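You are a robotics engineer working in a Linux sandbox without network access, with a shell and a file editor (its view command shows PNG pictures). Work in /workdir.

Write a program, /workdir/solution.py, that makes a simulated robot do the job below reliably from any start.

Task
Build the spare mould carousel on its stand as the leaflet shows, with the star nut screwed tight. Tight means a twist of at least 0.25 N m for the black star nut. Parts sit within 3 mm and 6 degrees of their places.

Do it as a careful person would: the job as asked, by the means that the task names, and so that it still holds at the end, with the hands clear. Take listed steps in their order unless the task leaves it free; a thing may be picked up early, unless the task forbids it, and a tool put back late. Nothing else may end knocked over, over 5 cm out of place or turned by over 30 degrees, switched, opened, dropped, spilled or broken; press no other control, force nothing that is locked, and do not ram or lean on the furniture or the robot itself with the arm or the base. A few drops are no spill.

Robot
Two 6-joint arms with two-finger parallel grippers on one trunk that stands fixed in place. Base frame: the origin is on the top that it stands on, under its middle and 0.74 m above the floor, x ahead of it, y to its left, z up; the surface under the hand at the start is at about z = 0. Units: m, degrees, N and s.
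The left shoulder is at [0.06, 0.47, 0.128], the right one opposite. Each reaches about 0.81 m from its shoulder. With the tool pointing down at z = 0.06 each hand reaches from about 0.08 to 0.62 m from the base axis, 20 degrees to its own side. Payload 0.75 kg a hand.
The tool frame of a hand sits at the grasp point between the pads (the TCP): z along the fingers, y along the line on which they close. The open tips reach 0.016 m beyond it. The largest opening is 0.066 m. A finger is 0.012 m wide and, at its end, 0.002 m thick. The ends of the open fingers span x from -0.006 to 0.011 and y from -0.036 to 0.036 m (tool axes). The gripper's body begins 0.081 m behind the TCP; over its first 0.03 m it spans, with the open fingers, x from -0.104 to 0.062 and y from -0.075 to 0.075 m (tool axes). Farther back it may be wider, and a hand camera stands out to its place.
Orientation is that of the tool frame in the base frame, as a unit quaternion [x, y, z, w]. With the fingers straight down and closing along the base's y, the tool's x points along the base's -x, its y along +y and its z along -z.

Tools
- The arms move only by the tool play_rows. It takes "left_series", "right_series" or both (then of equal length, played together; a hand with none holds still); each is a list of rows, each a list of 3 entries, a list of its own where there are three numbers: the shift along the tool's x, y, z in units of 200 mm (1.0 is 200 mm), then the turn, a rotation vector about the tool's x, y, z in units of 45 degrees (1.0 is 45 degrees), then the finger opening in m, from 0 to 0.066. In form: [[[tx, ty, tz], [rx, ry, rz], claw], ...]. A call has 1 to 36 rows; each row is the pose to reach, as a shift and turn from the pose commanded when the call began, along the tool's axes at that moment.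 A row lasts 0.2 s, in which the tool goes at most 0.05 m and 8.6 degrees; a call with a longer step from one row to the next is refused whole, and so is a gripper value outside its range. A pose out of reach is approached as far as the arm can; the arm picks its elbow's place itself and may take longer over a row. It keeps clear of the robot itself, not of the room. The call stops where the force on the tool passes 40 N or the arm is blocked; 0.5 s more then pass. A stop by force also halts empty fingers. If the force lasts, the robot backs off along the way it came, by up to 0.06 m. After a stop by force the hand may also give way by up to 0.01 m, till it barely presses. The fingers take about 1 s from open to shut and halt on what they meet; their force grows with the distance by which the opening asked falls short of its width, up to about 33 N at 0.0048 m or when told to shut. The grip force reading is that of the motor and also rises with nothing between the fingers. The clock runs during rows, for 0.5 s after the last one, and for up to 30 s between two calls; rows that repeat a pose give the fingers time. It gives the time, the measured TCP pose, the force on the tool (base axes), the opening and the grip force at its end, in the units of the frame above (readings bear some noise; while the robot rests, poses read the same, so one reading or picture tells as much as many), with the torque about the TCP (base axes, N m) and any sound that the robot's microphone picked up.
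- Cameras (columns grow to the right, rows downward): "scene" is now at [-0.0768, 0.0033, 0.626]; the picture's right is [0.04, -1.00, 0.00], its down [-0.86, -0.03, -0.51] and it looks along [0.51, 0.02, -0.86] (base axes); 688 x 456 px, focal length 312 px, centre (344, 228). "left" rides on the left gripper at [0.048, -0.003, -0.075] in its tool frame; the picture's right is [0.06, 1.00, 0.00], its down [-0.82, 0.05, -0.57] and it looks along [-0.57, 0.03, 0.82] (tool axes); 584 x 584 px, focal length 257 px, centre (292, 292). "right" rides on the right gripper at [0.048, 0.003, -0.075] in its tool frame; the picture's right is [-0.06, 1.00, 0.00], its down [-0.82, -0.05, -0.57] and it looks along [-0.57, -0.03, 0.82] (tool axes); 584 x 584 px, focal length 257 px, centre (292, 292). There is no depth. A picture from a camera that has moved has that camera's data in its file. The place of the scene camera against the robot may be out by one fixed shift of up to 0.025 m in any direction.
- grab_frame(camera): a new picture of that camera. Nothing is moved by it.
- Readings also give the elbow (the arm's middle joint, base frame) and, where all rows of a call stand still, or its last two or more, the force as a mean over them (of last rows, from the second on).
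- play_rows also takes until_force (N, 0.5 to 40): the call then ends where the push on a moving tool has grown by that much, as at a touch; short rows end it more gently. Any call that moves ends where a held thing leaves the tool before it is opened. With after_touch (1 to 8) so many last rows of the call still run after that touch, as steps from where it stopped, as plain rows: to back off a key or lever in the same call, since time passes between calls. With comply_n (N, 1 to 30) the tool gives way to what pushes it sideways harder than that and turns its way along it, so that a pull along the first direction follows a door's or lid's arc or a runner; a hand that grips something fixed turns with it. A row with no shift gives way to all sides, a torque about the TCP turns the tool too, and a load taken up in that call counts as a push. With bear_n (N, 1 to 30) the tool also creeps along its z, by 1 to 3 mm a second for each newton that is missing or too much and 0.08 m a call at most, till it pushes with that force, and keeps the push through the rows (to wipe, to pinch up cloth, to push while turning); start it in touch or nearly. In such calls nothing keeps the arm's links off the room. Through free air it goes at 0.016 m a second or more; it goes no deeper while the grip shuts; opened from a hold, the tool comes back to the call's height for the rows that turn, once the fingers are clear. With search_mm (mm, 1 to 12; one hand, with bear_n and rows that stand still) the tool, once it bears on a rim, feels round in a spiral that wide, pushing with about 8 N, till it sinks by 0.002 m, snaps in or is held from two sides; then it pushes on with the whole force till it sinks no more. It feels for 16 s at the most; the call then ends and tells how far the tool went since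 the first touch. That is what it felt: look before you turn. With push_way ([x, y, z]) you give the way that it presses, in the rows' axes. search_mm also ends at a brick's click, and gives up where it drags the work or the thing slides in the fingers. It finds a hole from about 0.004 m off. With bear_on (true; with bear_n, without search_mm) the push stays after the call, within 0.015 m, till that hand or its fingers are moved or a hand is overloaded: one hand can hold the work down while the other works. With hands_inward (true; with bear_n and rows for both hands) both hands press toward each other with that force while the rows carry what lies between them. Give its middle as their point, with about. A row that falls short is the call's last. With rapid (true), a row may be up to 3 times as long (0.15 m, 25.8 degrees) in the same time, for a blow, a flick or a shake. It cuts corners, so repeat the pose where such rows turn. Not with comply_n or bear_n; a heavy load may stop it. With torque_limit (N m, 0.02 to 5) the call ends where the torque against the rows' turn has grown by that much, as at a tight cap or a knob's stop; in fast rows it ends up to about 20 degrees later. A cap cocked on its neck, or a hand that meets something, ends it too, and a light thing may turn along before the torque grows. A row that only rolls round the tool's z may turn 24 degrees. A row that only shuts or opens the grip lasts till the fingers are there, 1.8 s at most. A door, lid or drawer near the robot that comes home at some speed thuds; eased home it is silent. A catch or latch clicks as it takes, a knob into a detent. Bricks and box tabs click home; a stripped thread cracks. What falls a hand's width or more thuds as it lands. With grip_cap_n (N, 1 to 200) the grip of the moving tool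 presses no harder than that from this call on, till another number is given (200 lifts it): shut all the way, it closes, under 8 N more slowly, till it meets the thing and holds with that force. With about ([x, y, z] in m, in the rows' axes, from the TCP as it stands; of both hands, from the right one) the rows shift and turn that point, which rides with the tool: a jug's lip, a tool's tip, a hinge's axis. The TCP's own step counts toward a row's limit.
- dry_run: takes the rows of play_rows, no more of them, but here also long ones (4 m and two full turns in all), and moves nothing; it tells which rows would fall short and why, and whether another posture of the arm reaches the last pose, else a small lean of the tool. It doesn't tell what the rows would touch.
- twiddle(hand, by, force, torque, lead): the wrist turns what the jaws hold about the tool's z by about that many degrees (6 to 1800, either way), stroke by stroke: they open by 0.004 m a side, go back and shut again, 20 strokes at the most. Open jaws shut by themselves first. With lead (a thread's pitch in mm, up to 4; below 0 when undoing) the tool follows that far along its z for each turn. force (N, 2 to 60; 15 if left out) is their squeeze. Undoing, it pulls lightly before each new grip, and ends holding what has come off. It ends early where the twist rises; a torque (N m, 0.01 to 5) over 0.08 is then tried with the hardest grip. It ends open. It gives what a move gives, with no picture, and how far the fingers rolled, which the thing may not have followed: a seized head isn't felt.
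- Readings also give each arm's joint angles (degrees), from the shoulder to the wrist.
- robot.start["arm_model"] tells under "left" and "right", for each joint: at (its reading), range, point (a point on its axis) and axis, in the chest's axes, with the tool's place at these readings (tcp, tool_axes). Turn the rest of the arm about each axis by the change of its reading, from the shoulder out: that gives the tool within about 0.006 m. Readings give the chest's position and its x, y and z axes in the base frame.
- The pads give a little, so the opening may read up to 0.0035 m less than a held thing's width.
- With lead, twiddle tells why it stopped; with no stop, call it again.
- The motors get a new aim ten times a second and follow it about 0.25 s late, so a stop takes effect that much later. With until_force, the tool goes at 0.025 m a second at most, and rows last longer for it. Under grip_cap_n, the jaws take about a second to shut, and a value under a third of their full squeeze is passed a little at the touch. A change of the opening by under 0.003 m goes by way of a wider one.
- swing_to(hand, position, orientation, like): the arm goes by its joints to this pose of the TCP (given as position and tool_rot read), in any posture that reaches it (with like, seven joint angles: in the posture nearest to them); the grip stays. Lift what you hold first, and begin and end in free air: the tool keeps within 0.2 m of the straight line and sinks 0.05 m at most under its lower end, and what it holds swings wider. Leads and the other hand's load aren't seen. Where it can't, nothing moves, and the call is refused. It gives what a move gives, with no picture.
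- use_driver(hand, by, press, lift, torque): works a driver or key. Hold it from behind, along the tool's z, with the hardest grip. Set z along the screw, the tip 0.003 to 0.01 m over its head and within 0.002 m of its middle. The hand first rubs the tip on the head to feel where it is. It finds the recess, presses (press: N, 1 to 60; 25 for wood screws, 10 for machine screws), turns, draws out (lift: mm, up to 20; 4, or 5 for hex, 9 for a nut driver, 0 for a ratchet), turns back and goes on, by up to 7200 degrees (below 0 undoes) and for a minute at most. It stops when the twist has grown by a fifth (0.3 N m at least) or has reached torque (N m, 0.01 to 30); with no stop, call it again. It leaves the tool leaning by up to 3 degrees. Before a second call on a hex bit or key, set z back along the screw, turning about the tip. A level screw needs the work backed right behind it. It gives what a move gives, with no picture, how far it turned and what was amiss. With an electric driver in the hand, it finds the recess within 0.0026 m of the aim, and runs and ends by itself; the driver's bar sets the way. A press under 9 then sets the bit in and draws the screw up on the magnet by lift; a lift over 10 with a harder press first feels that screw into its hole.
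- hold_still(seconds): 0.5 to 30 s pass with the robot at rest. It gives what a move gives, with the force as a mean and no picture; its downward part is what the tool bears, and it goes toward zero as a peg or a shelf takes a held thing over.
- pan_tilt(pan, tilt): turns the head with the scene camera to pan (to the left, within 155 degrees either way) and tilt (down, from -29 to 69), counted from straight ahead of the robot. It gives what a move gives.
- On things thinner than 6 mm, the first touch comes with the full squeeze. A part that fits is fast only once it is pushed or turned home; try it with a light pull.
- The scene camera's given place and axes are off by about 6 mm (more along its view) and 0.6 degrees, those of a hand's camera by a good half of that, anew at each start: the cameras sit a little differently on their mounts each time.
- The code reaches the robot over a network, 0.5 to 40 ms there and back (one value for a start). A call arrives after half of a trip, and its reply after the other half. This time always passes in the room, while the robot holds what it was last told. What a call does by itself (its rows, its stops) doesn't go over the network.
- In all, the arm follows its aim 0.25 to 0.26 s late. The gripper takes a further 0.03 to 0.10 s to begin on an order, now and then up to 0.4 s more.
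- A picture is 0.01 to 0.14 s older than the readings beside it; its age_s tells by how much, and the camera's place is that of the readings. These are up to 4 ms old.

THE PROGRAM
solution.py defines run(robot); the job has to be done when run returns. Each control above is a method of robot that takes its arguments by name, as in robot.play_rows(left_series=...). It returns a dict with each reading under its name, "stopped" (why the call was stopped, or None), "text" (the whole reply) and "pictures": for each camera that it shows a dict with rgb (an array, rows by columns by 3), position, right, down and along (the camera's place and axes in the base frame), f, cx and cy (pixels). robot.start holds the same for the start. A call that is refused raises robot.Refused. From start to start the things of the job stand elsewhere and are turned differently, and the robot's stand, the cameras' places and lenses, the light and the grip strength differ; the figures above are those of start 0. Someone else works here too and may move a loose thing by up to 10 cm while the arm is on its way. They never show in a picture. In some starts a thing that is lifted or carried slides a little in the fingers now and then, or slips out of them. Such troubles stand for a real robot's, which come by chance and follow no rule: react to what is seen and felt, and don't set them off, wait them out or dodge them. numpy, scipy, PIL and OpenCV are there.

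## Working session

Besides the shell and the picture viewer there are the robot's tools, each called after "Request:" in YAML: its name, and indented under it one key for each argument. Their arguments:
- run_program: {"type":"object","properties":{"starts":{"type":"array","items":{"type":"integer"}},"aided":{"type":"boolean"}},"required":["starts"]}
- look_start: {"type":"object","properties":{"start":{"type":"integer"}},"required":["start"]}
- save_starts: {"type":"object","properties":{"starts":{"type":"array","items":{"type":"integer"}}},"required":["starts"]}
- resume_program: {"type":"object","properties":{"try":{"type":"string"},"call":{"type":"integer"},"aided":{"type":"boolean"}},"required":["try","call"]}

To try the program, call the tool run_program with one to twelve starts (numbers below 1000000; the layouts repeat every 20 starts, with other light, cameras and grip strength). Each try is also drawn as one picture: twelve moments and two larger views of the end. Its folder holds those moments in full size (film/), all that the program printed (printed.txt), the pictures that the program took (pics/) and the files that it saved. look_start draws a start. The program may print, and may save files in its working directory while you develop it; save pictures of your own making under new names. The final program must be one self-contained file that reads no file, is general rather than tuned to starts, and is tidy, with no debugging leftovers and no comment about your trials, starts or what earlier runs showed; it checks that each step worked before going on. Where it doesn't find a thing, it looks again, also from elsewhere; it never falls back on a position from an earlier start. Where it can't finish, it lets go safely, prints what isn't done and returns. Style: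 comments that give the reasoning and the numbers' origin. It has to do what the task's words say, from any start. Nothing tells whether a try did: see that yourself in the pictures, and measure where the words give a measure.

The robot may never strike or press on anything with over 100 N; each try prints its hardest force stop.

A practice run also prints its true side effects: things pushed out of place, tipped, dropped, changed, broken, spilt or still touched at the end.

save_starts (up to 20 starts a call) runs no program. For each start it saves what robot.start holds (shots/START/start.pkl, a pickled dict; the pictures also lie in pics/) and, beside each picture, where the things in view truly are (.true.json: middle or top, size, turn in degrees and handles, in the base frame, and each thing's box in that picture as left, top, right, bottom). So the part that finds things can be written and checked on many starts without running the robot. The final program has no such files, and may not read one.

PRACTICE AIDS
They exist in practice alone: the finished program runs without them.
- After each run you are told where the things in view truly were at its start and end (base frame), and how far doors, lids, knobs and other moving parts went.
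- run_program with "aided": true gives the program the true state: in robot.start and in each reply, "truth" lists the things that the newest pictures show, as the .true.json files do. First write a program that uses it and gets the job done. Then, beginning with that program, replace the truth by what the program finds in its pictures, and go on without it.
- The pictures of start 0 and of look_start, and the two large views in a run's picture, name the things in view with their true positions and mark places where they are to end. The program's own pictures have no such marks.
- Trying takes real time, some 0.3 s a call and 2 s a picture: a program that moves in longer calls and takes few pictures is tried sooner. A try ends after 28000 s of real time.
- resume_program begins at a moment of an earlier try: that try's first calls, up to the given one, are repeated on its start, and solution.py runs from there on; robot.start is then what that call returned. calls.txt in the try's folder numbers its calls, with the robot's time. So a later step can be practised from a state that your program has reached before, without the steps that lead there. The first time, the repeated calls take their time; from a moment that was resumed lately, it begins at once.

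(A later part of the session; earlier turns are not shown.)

```bash
cd /workdir/runs/003_start0 && ls -R . && cut -c1-260 printed.txt | head -40; cat calls.txt | cut -c1-200
```

```text
.:
calls.txt
film
film.png
log.pkl
pics
printed.txt
solution.py

./film:
00_0s.png
01_0s.png
02_3s.png
03_3s.png
04_3s.png
05_10s.png
06_10s.png
07_17s.png
08_17s.png
09_17s.png
10_18s.png
11_18s.png

./pics:
000_left.json
000_left.png
000_right.json
000_right.png
000_scene.json
000_scene.png
003_scene.json
003_scene.png
005_right.json
005_right.png
007_right.json
007_right.png
009_right.json
009_right.png
011_right.json
011_right.png
015_left.json
015_left.png
017_left.json
017_left.png
021_right.json
021_right.png
023_right.json
023_right.png
['Refused', 'start']
dict_keys(['stopped', 'text', 'time_s', 'left_position', 'left_tool_rot', 'left_wrist_force', 'left_torque', 'left_width', 'left_grasp_force', 'left_joint angles', 'left_elbow', 'right_position', 'right_tool_rot', 'right_wrist_force', 'right_torque', 'right_wi
swing time_s: 1.8 | left_position: [0.2511, 0.3991, 0.2985] | left_tool_rot: [0.001, 1.0, 0.003, -0.005] | left_wrist_force: [4.0, -2.7, 6.8] | left_torque: [0.12, 0.26, -0.01] | left_width: 0.066 | left_grasp_force: 0.1 | left_joint angles: [20.4, -27.2, 0.0,
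swing time_s: 3.2 | left_position: [0.251, 0.3992, 0.298] | left_tool_rot: [0.001, 1.0, 0.003, -0.005] | left_wrist_force: [4.3, -1.5, 5.6] | left_torque: [0.12, 0.26, 0.02] | left_width: 0.066 | left_grasp_force: 0.0 | left_joint angles: [20.4, -27.2, 0.0, 10
pic taken
swing time_s: 5.1 | left_position: [0.2508, 0.3991, 0.2977] | left_tool_rot: [0.001, 1.0, 0.003, -0.005] | left_wrist_force: [4.3, -2.4, 5.0] | left_torque: [0.11, 0.23, 0.04] | left_width: 0.066 | left_grasp_force: 0.1 | left_joint angles: [20.4, -27.2, 0.0, 
pic taken
swing time_s: 6.1 | left_position: [0.2507, 0.3991, 0.2976] | left_tool_rot: [0.001, 1.0, 0.003, -0.005] | left_wrist_force: [3.8, -1.8, 4.7] | left_torque: [0.14, 0.22, 0.05] | left_width: 0.066 | left_grasp_force: 0.2 | left_joint angles: [20.4, -27.2, 0.0, 
pic taken
refused it found no way there; nothing moved
pic taken
swing time_s: 7.7 | left_position: [0.2507, 0.3991, 0.2975] | left_tool_rot: [0.001, 1.0, 0.003, -0.005] | left_wrist_force: [3.9, -2.0, 3.9] | left_torque: [0.12, 0.23, 0.0] | left_width: 0.066 | left_grasp_force: 0.0 | left_joint angles: [20.4, -27.3, 0.0, 1
pic taken
swing time_s: 9.8 | left_position: [0.2506, 0.3991, 0.2974] | left_tool_rot: [0.001, 1.0, 0.003, -0.005] | left_wrist_force: [3.2, -2.0, 3.1] | left_torque: [0.07, 0.17, 0.0] | left_width: 0.066 | left_grasp_force: 0.0 | left_joint angles: [20.4, -27.3, 0.0, 1
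swing time_s: 11.7 | left_position: [0.4685, 0.1732, 0.2594] | left_tool_rot: [0.001, 0.872, 0.008, 0.489] | left_wrist_force: [-5.5, 7.1, -1.7] | left_torque: [0.08, 0.17, 0.26] | left_width: 0.066 | left_grasp_force: 0.0 | left_joint angles: [51.5, 5.5, 0.0,
pic taken
swing time_s: 12.6 | left_position: [0.4603, 0.1713, 0.1876] | left_tool_rot: [-0.002, 0.867, 0.001, 0.498] | left_wrist_force: [-0.3, -1.7, 4.1] | left_torque: [0.08, 0.04, 0.28] | left_width: 0.066 | left_grasp_force: 0.0 | left_joint angles: [52.7, 8.7, 0.0
pic taken
swing time_s: 14.8 | left_position: [0.2511, 0.4, 0.2932] | left_tool_rot: [0.0, 1.0, 0.007, -0.01] | left_wrist_force: [0.6, -0.9, -5.5] | left_torque: [-0.01, -0.35, -0.01] | left_width: 0.066 | left_grasp_force: 0.0 | left_joint angles: [20.5, -27.1, 0.0, 1
swing time_s: 16.7 | left_position: [0.2509, 0.3997, 0.2938] | left_tool_rot: [0.001, 1.0, 0.005, -0.01] | left_wrist_force: [0.0, -0.7, -5.3] | left_torque: [-0.03, -0.33, 0.03] | left_width: 0.066 | left_grasp_force: 0.0 | left_joint angles: [20.4, -27.1, 0.
pic taken
swing time_s: 18.4 | left_position: [0.251, 0.3997, 0.2941] | left_tool_rot: [0.001, 1.0, 0.005, -0.009] | left_wrist_force: [0.6, 0.0, -4.3] | left_torque: [-0.03, -0.25, 0.02] | left_width: 0.066 | left_grasp_force: 0.1 | left_joint angles: [20.4, -27.1, 0.0
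pic taken
1 1.8 s swing_to
2 3.2 s swing_to
3 3.2 s grab_frame
4 5.1 s swing_to
5 5.1 s grab_frame
6 6.1 s swing_to
7 6.1 s grab_frame
8 6.1 s grab_frame
9 7.7 s swing_to
10 7.7 s grab_frame
11 9.8 s swing_to
12 11.7 s swing_to
13 11.7 s grab_frame
14 12.6 s swing_to
15 12.7 s grab_frame
16 14.8 s swing_to
17 16.7 s swing_to
18 16.7 s grab_frame
19 18.4 s swing_to
20 18.4 s grab_frame
```

View /workdir/runs/003_start0/film.png

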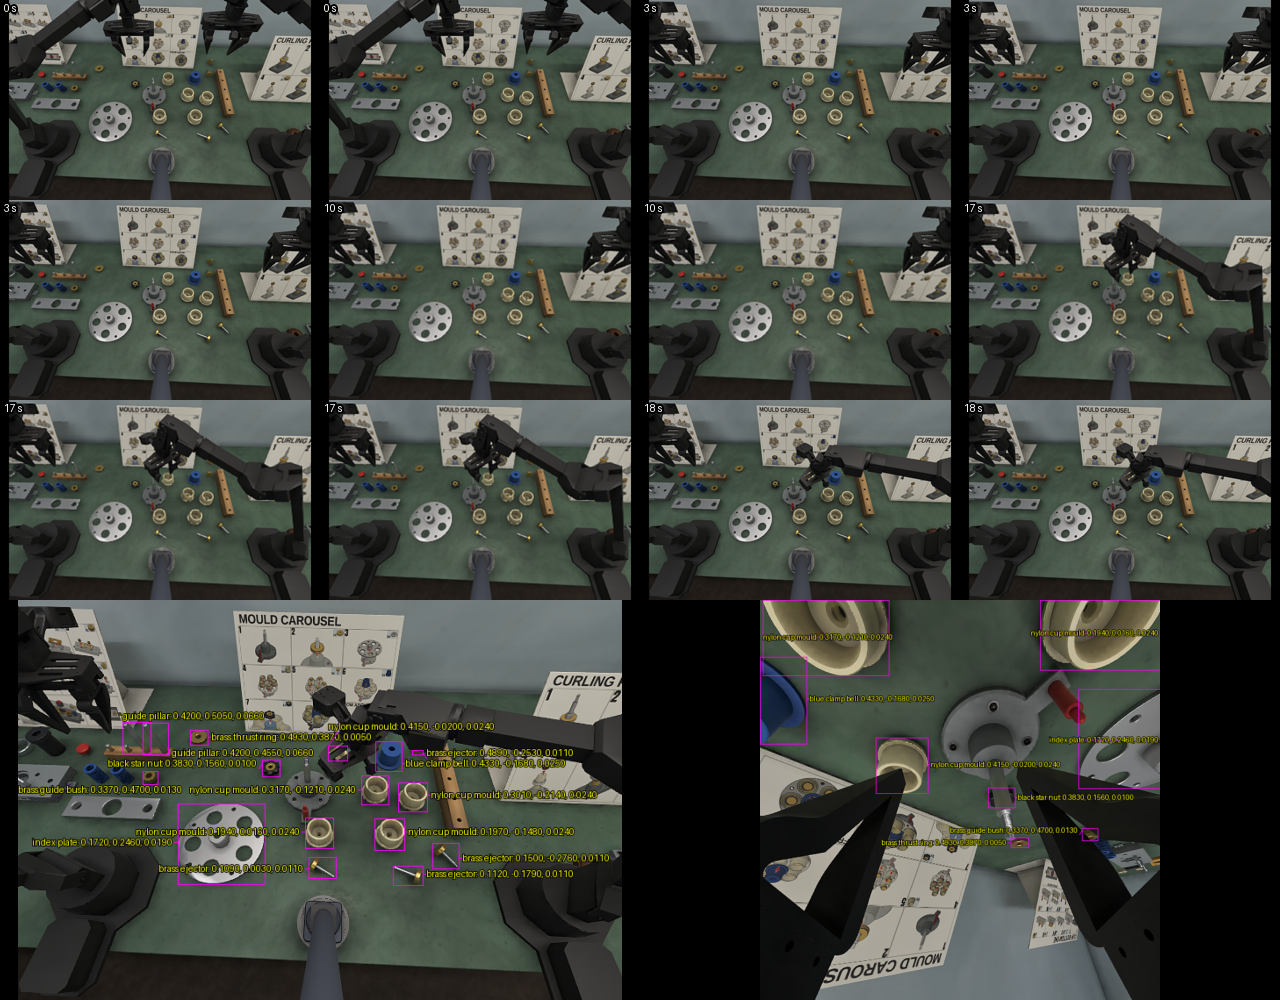

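```bash
cd /workdir && python3 - <<'E'
import cv2,numpy as np
n=['005_right','007_right','009_right','011_right','015_left','017_left']
ims=[cv2.imread(f'runs/003_start0/pics/{x}.png')[::-1,::-1] for x in n]
cv2.imwrite('view/a.png',np.vstack([np.hstack(ims[:3]),np.hstack(ims[3:])]))
E
```

```text
(no output)
```

View /workdir/view/a.png

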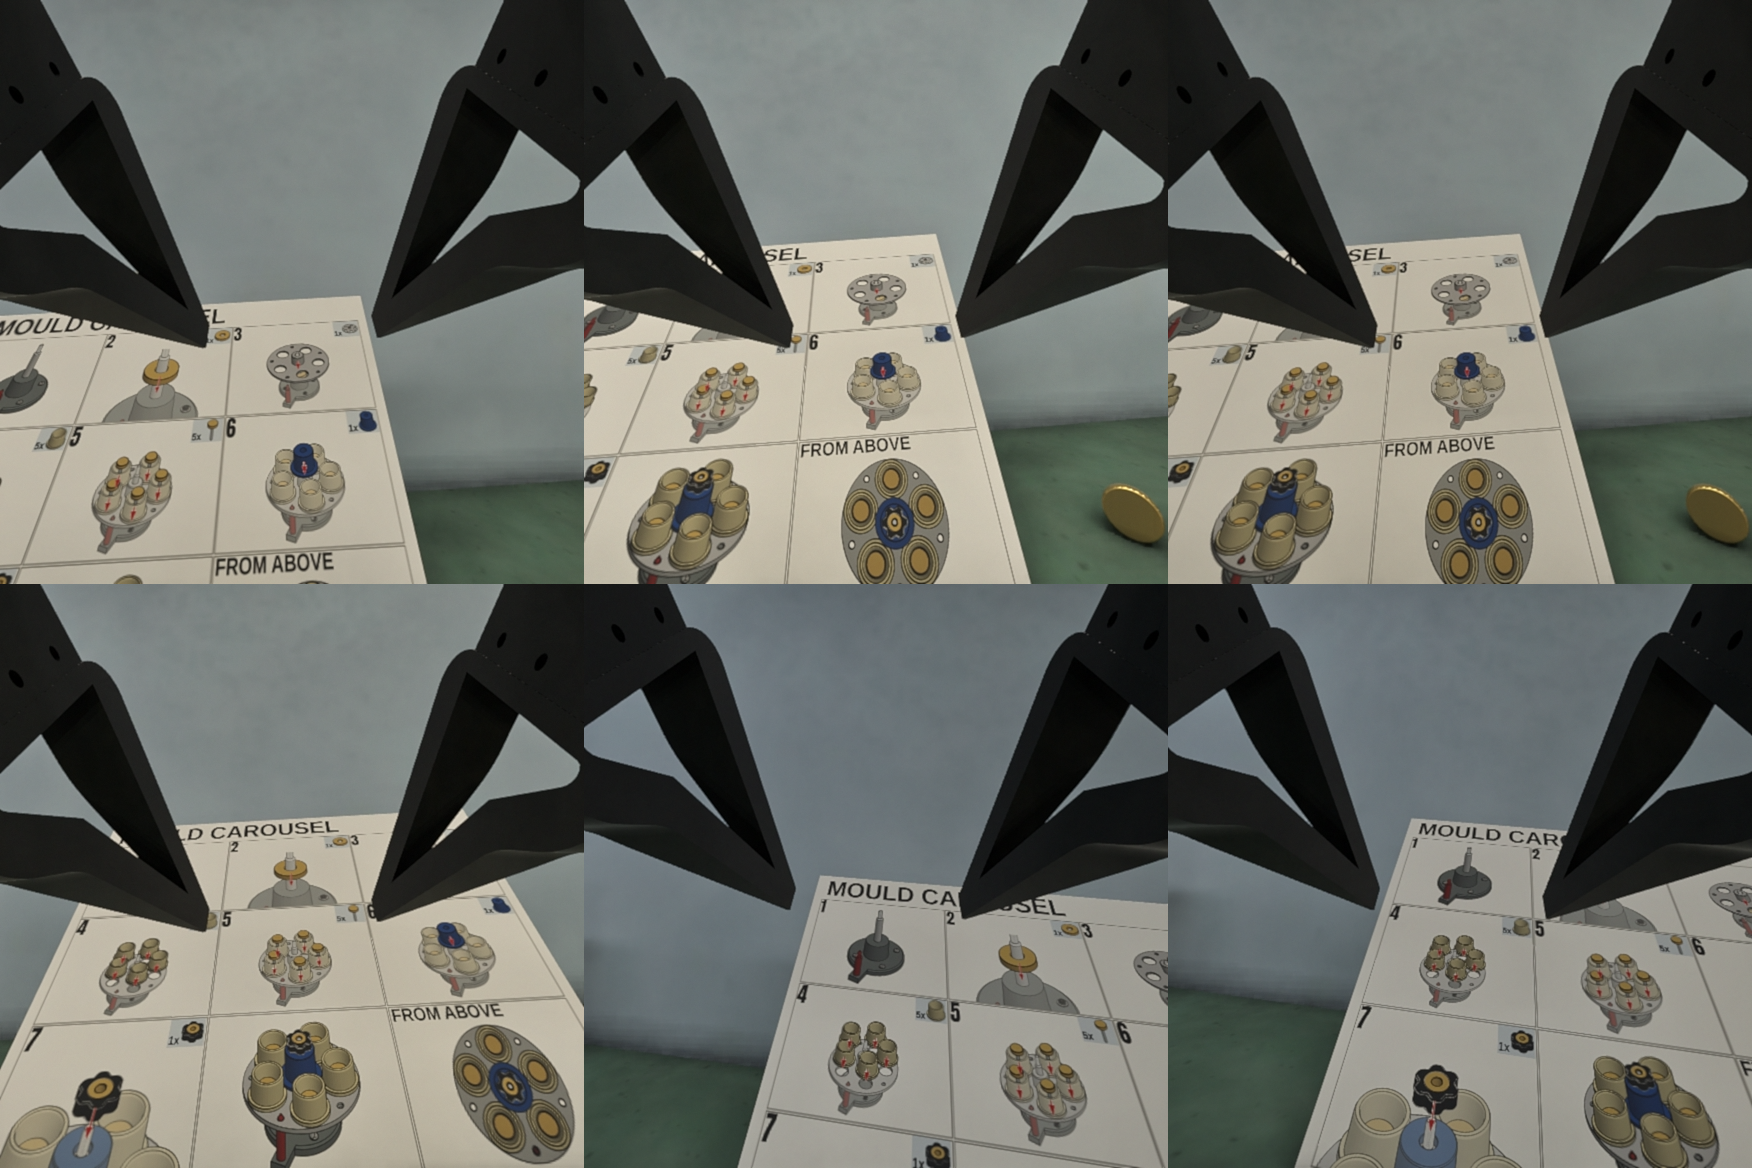

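```bash
cd /workdir && cat > solution.py <<'E'
import numpy as np, pickle
from scipy.spatial.transform import Rotation as Rot

def down(yaw=0, pitch=0):
    return (Rot.from_euler('z', yaw, degrees=True)*Rot.from_euler('y', -pitch, degrees=True)*Rot.from_quat([0,1,0,0]))

def run(robot):
    log=[]
    last={}
    def show(tag, r):
        log.append((tag, r))
    def go(h,p,R):
        try:
            r=robot.swing_to(hand=h, position=list(p), orientation=list(R.as_quat()))
            show('swing',r)
            print('swing',h,np.round(p,3),r[h+'_position'],r['stopped'])
        except robot.Refused as e:
            print('refused',p,e)
    def pic(c):
        r=robot.grab_frame(camera=c); show('pic',r); print('pic',len(log),r.keys())
    go('left',[0.25,0.40,0.30],down(0))
    # leaflet panels
    for y in (-0.10,0.04,0.18):
        h='right' if y<0.0 else 'left'
        if y==0.04: go('right',[0.25,-0.35,0.30],down(0))
        for x,z in ((0.55,0.215),(0.525,0.14),(0.495,0.075)):
            if y==0.04 and z<0.1: x,z=0.50,0.11
            go(h,[x,y,z],down(0,45))
            pic(h)
        go(h,[0.45,y,0.25],down(0,45))
    # plate
    go('left',[0.20,0.246,0.16],down(0,-20)); pic('left')
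    go('left',[0.19,0.246,0.10],down(0,-30)); pic('left')
    go('left',[0.172,0.33,0.10],down(-90,20)); pic('left')
    go('left',[0.25,0.33,0.20],down(-45,20))
    # stand from the left
    go('left',[0.31,0.14,0.12],down(-90,30)); pic('left')
    go('left',[0.31,0.12,0.10],down(-80,55)); pic('left')
    go('left',[0.31,0.10,0.20],down(-60,0)); pic('left')
    go('left',[0.30,0.04,0.18],down(-60,-25)); pic('left')
    go('left',[0.383,0.156,0.12],down(-60,0)); pic('left')
    go('left',[0.383,0.156,0.05],down(-60,0)); pic('left')
    go('left',[0.383,0.17,0.06],down(-60,30)); pic('left')
    go('left',[0.4,0.3,0.2],down(-20,0))
    go('left',[0.493,0.387,0.05],down(-20,0)); pic('left')
    go('left',[0.4,0.3,0.2],down(-20,0))
    go('left',[0.25,0.40,0.30],down(0))
    go('right',[0.197,-0.148,0.12],down(60,0)); pic('right')
    go('right',[0.197,-0.148,0.08],down(60,-25)); pic('right')
    go('right',[0.17,-0.20,0.09],down(60,40)); pic('right')
    go('right',[0.112,-0.179,0.10],down(60,0)); pic('right')
    go('right',[0.112,-0.179,0.055],down(60,0)); pic('right')
    go('right',[0.3,-0.2,0.2],down(60,0))
    go('right',[0.433,-0.168,0.09],down(40,0)); pic('right')
    go('right',[0.40,-0.19,0.10],down(40,35)); pic('right')
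    go('right',[0.36,-0.30,0.15],down(0,0)); pic('right')
    pickle.dump(log,open('log.pkl','wb'))
E
```

```text
(no output)
```

Request:
run_program:
  starts: [0]
  aided: true

```text
start 0: the program ran to its end; ended at 52 s after 66 calls; force stops 0; side effects: none; picture: runs/004_start0/film.png
truly, at the start (base frame, m): brass thrust ring middle [0.493, 0.387, 0.005], turned -124.0 degrees; index plate middle [0.172, 0.246, 0.019], turned 10.0 degrees; nylon cup mould middle [0.415, -0.02, 0.024], turned -173.0 degrees; brass ejector middle [0.109, 0.003, 0.011], turned 154.0 degrees; nylon cup mould middle [0.197, -0.148, 0.024], turned -14.0 degrees; brass ejector middle [0.582, -0.287, 0.011], turned -127.0 degrees; nylon cup mould middle [0.317, -0.121, 0.024], turned -175.0 degrees; brass ejector middle [0.112, -0.179, 0.011], turned -26.0 degrees; nylon cup mould middle [0.301, -0.214, 0.024], turned 164.0 degrees; brass ejector middle [0.489, -0.253, 0.011], turned -92.0 degrees; nylon cup mould middle [0.194, 0.016, 0.024], turned 98.0 degrees; brass ejector middle [0.15, -0.276, 0.011], turned 138.0 degrees; blue clamp bell middle [0.433, -0.168, 0.025], turned 120.0 degrees; black star nut middle [0.383, 0.156, 0.01], turned -58.0 degrees; carousel leaflet middle [0.615, 0.04, 0.133], turned -91.0 degrees; guide pillar middle [0.42, 0.455, 0.066], turned -90.0 degrees
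truly, at the end (base frame, m): brass thrust ring middle [0.493, 0.387, 0.005], turned -124.0 degrees; index plate middle [0.172, 0.246, 0.019], turned 10.0 degrees; nylon cup mould middle [0.415, -0.02, 0.024], turned -173.0 degrees; brass ejector middle [0.109, 0.003, 0.011], turned 154.0 degrees; nylon cup mould middle [0.197, -0.148, 0.024], turned -14.0 degrees; brass ejector middle [0.582, -0.287, 0.011], turned -127.0 degrees; nylon cup mould middle [0.317, -0.121, 0.024], turned -175.0 degrees; brass ejector middle [0.112, -0.179, 0.011], turned -26.0 degrees; nylon cup mould middle [0.301, -0.214, 0.024], turned 164.0 degrees; brass ejector middle [0.489, -0.253, 0.011], turned -92.0 degrees; nylon cup mould middle [0.194, 0.016, 0.024], turned 98.0 degrees; brass ejector middle [0.15, -0.276, 0.011], turned 138.0 degrees; blue clamp bell middle [0.433, -0.168, 0.025], turned 120.0 degrees; black star nut middle [0.383, 0.156, 0.01], turned -58.0 degrees; guide pillar middle [0.42, 0.455, 0.066], turned -90.0 degrees; brass guide bush middle [0.337, 0.47, 0.013], turned -90.0 degrees
swing left [0.172 0.33  0.1  ] [0.171, 0.3304, 0.0994] None
pic 29 dict_keys(['stopped', 'text', 'taken', 'truth', 'pictures'])
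swing left [0.25 0.33 0.2 ] [0.2474, 0.3314, 0.1937] None
swing left [0.31 0.14 0.12] [0.3063, 0.1458, 0.1128] None
pic 32 dict_keys(['stopped', 'text', 'taken', 'truth', 'pictures'])
swing left [0.31 0.12 0.1 ] [0.3086, 0.1196, 0.0989] None
pic 34 dict_keys(['stopped', 'text', 'taken', 'truth', 'pictures'])
swing left [0.31 0.1  0.2 ] [0.3093, 0.1018, 0.1928] None
pic 36 dict_keys(['stopped', 'text', 'taken', 'truth', 'pictures'])
refused [0.3, 0.04, 0.18] it found no way there; nothing moved
pic 37 dict_keys(['stopped', 'text', 'taken', 'truth', 'pictures'])
swing left [0.383 0.156 0.12 ] [0.3835, 0.1574, 0.1179] None
pic 39 dict_keys(['stopped', 'text', 'taken', 'truth', 'pictures'])
swing left [0.383 0.156 0.05 ] [0.3824, 0.1574, 0.0484] None
pic 41 dict_keys(['stopped', 'text', 'taken', 'truth', 'pictures'])
swing left [0.383 0.17  0.06 ] [0.3805, 0.1715, 0.0482] None
pic 43 dict_keys(['stopped', 'text', 'taken', 'truth', 'pictures'])
swing left [0.4 0.3 0.2] [0.3985, 0.2992, 0.1857] None
swing left [0.493 0.387 0.05 ] [0.4917, 0.3872, 0.0483] None
pic 46 dict_keys(['stopped', 'text', 'taken', 'truth', 'pictures'])
swing left [0.4 0.3 0.2] [0.3989, 0.3003, 0.1857] None
swing left [0.25 0.4  0.3 ] [0.253, 0.3986, 0.2982] None
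swing right [ 0.197 -0.148  0.12 ] [0.1977, -0.1494, 0.1186] None
pic 50 dict_keys(['stopped', 'text', 'taken', 'truth', 'pictures'])
swing right [ 0.197 -0.148  0.08 ] [0.1951, -0.1508, 0.0758] None
pic 52 dict_keys(['stopped', 'text', 'taken', 'truth', 'pictures'])
swing right [ 0.17 -0.2   0.09] [0.1704, -0.2011, 0.0859] None
pic 54 dict_keys(['stopped', 'text', 'taken', 'truth', 'pictures'])
swing right [ 0.112 -0.179  0.1  ] [0.1131, -0.1833, 0.0957] None
pic 56 dict_keys(['stopped', 'text', 'taken', 'truth', 'pictures'])
swing right [ 0.112 -0.179  0.055] [0.1128, -0.1802, 0.0546] None
pic 58 dict_keys(['stopped', 'text', 'taken', 'truth', 'pictures'])
swing right [ 0.3 -0.2  0.2] [0.2978, -0.2019, 0.194] None
swing right [ 0.433 -0.168  0.09 ] [0.4293, -0.1717, 0.0835] None
pic 61 dict_keys(['stopped', 'text', 'taken', 'truth', 'pictures'])
swing right [ 0.4  -0.19  0.1 ] [0.3996, -0.1923, 0.0883] None
pic 63 dict_keys(['stopped', 'text', 'taken', 'truth', 'pictures'])
swing right [ 0.36 -0.3   0.15] [0.3568, -0.2999, 0.1375] None
pic 65 dict_keys(['stopped', 'text', 'taken', 'truth', 'pictures'])
```

```bash
cd /workdir && ls runs/004_start0/pics/*.png && head -25 runs/004_start0/printed.txt && cat > mt.py <<'E'
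import cv2,numpy as np,sys,glob
def mont(files,out,cols=3,flip=True,crop=None,scale=1,label=True):
    ims=[]
    for f in files:
        im=cv2.imread(f) if isinstance(f,str) else f
        if flip and im.shape[0]==584: im=im[::-1,::-1]
        if crop: im=im[crop[1]:crop[3],crop[0]:crop[2]]
        im=np.ascontiguousarray(im)
        if scale!=1: im=cv2.resize(im,None,fx=scale,fy=scale,interpolation=cv2.INTER_CUBIC if scale>1 else cv2.INTER_AREA)
        if label and isinstance(f,str): cv2.putText(im,f.split('/')[-1][:-4],(5,18),0,0.55,(0,255,255),1)
        ims.append(im)
    H=max(i.shape[0] for i in ims);W=max(i.shape[1] for i in ims)
    ims=[cv2.copyMakeBorder(i,0,H-i.shape[0],0,W-i.shape[1],0) for i in ims]
    while len(ims)%cols: ims.append(np.zeros_like(ims[0]))
    cv2.imwrite(out,np.vstack([np.hstack(ims[r:r+cols]) for r in range(0,len(ims),cols)]))
E
python3 - <<'E'
import sys; sys.path.insert(0,'/workdir')
from mt import *
f=sorted(x for x in glob.glob('/workdir/runs/004_start0/pics/*.png') if '000_' not in x)
mont(f[:9],'/workdir/view/a.png',crop=(0,250,584,584))
mont(f[9:18],'/workdir/view/b.png')
mont(f[18:],'/workdir/view/c.png')
E
```

```text
runs/004_start0/pics/000_left.png
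runs/004_start0/pics/000_right.png
runs/004_start0/pics/000_scene.png
runs/004_start0/pics/003_right.png
runs/004_start0/pics/005_right.png
runs/004_start0/pics/008_right.png
runs/004_start0/pics/012_left.png
runs/004_start0/pics/015_left.png
runs/004_start0/pics/017_left.png
runs/004_start0/pics/020_left.png
runs/004_start0/pics/022_left.png
runs/004_start0/pics/025_left.png
runs/004_start0/pics/028_left.png
runs/004_start0/pics/030_left.png
runs/004_start0/pics/033_left.png
runs/004_start0/pics/036_left.png
runs/004_start0/pics/038_left.png
runs/004_start0/pics/041_left.png
runs/004_start0/pics/043_left.png
runs/004_start0/pics/045_left.png
runs/004_start0/pics/047_left.png
runs/004_start0/pics/049_left.png
runs/004_start0/pics/053_left.png
runs/004_start0/pics/057_right.png
runs/004_start0/pics/060_right.png
runs/004_start0/pics/062_right.png
runs/004_start0/pics/064_right.png
runs/004_start0/pics/066_right.png
runs/004_start0/pics/070_right.png
runs/004_start0/pics/072_right.png
runs/004_start0/pics/074_right.png
swing left [0.25 0.4  0.3 ] [0.2511, 0.3991, 0.2985] None
swing right [ 0.55  -0.1    0.215] [0.5463, -0.1002, 0.204] None
pic 3 dict_keys(['stopped', 'text', 'taken', 'truth', 'pictures'])
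swing right [ 0.525 -0.1    0.14 ] [0.5247, -0.101, 0.1206] None
pic 5 dict_keys(['stopped', 'text', 'taken', 'truth', 'pictures'])
swing right [ 0.495 -0.1    0.075] [0.4938, -0.1016, 0.068] None
pic 7 dict_keys(['stopped', 'text', 'taken', 'truth', 'pictures'])
swing right [ 0.45 -0.1   0.25] [0.451, -0.0989, 0.2276] None
swing right [ 0.25 -0.35  0.3 ] [0.2527, -0.3481, 0.2971] None
swing left [0.55  0.04  0.215] [0.5477, 0.0399, 0.2025] None
pic 11 dict_keys(['stopped', 'text', 'taken', 'truth', 'pictures'])
swing left [0.525 0.04  0.14 ] [0.5236, 0.0403, 0.1139] None
pic 13 dict_keys(['stopped', 'text', 'taken', 'truth', 'pictures'])
swing left [0.5  0.04 0.11] [0.4982, 0.0414, 0.0857] None
pic 15 dict_keys(['stopped', 'text', 'taken', 'truth', 'pictures'])
swing left [0.45 0.04 0.25] [0.4502, 0.037, 0.2246] None
swing left [0.55  0.18  0.215] [0.5528, 0.1815, 0.1961] None
pic 18 dict_keys(['stopped', 'text', 'taken', 'truth', 'pictures'])
swing left [0.525 0.18  0.14 ] [0.525, 0.181, 0.1242] None
pic 20 dict_keys(['stopped', 'text', 'taken', 'truth', 'pictures'])
swing left [0.495 0.18  0.075] [0.4945, 0.1806, 0.0721] None
pic 22 dict_keys(['stopped', 'text', 'taken', 'truth', 'pictures'])
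swing left [0.45 0.18 0.25] [0.4509, 0.1802, 0.2309] None
swing left [0.2   0.246 0.16 ] [0.2015, 0.245, 0.1548] None
pic 25 dict_keys(['stopped', 'text', 'taken', 'truth', 'pictures'])
```

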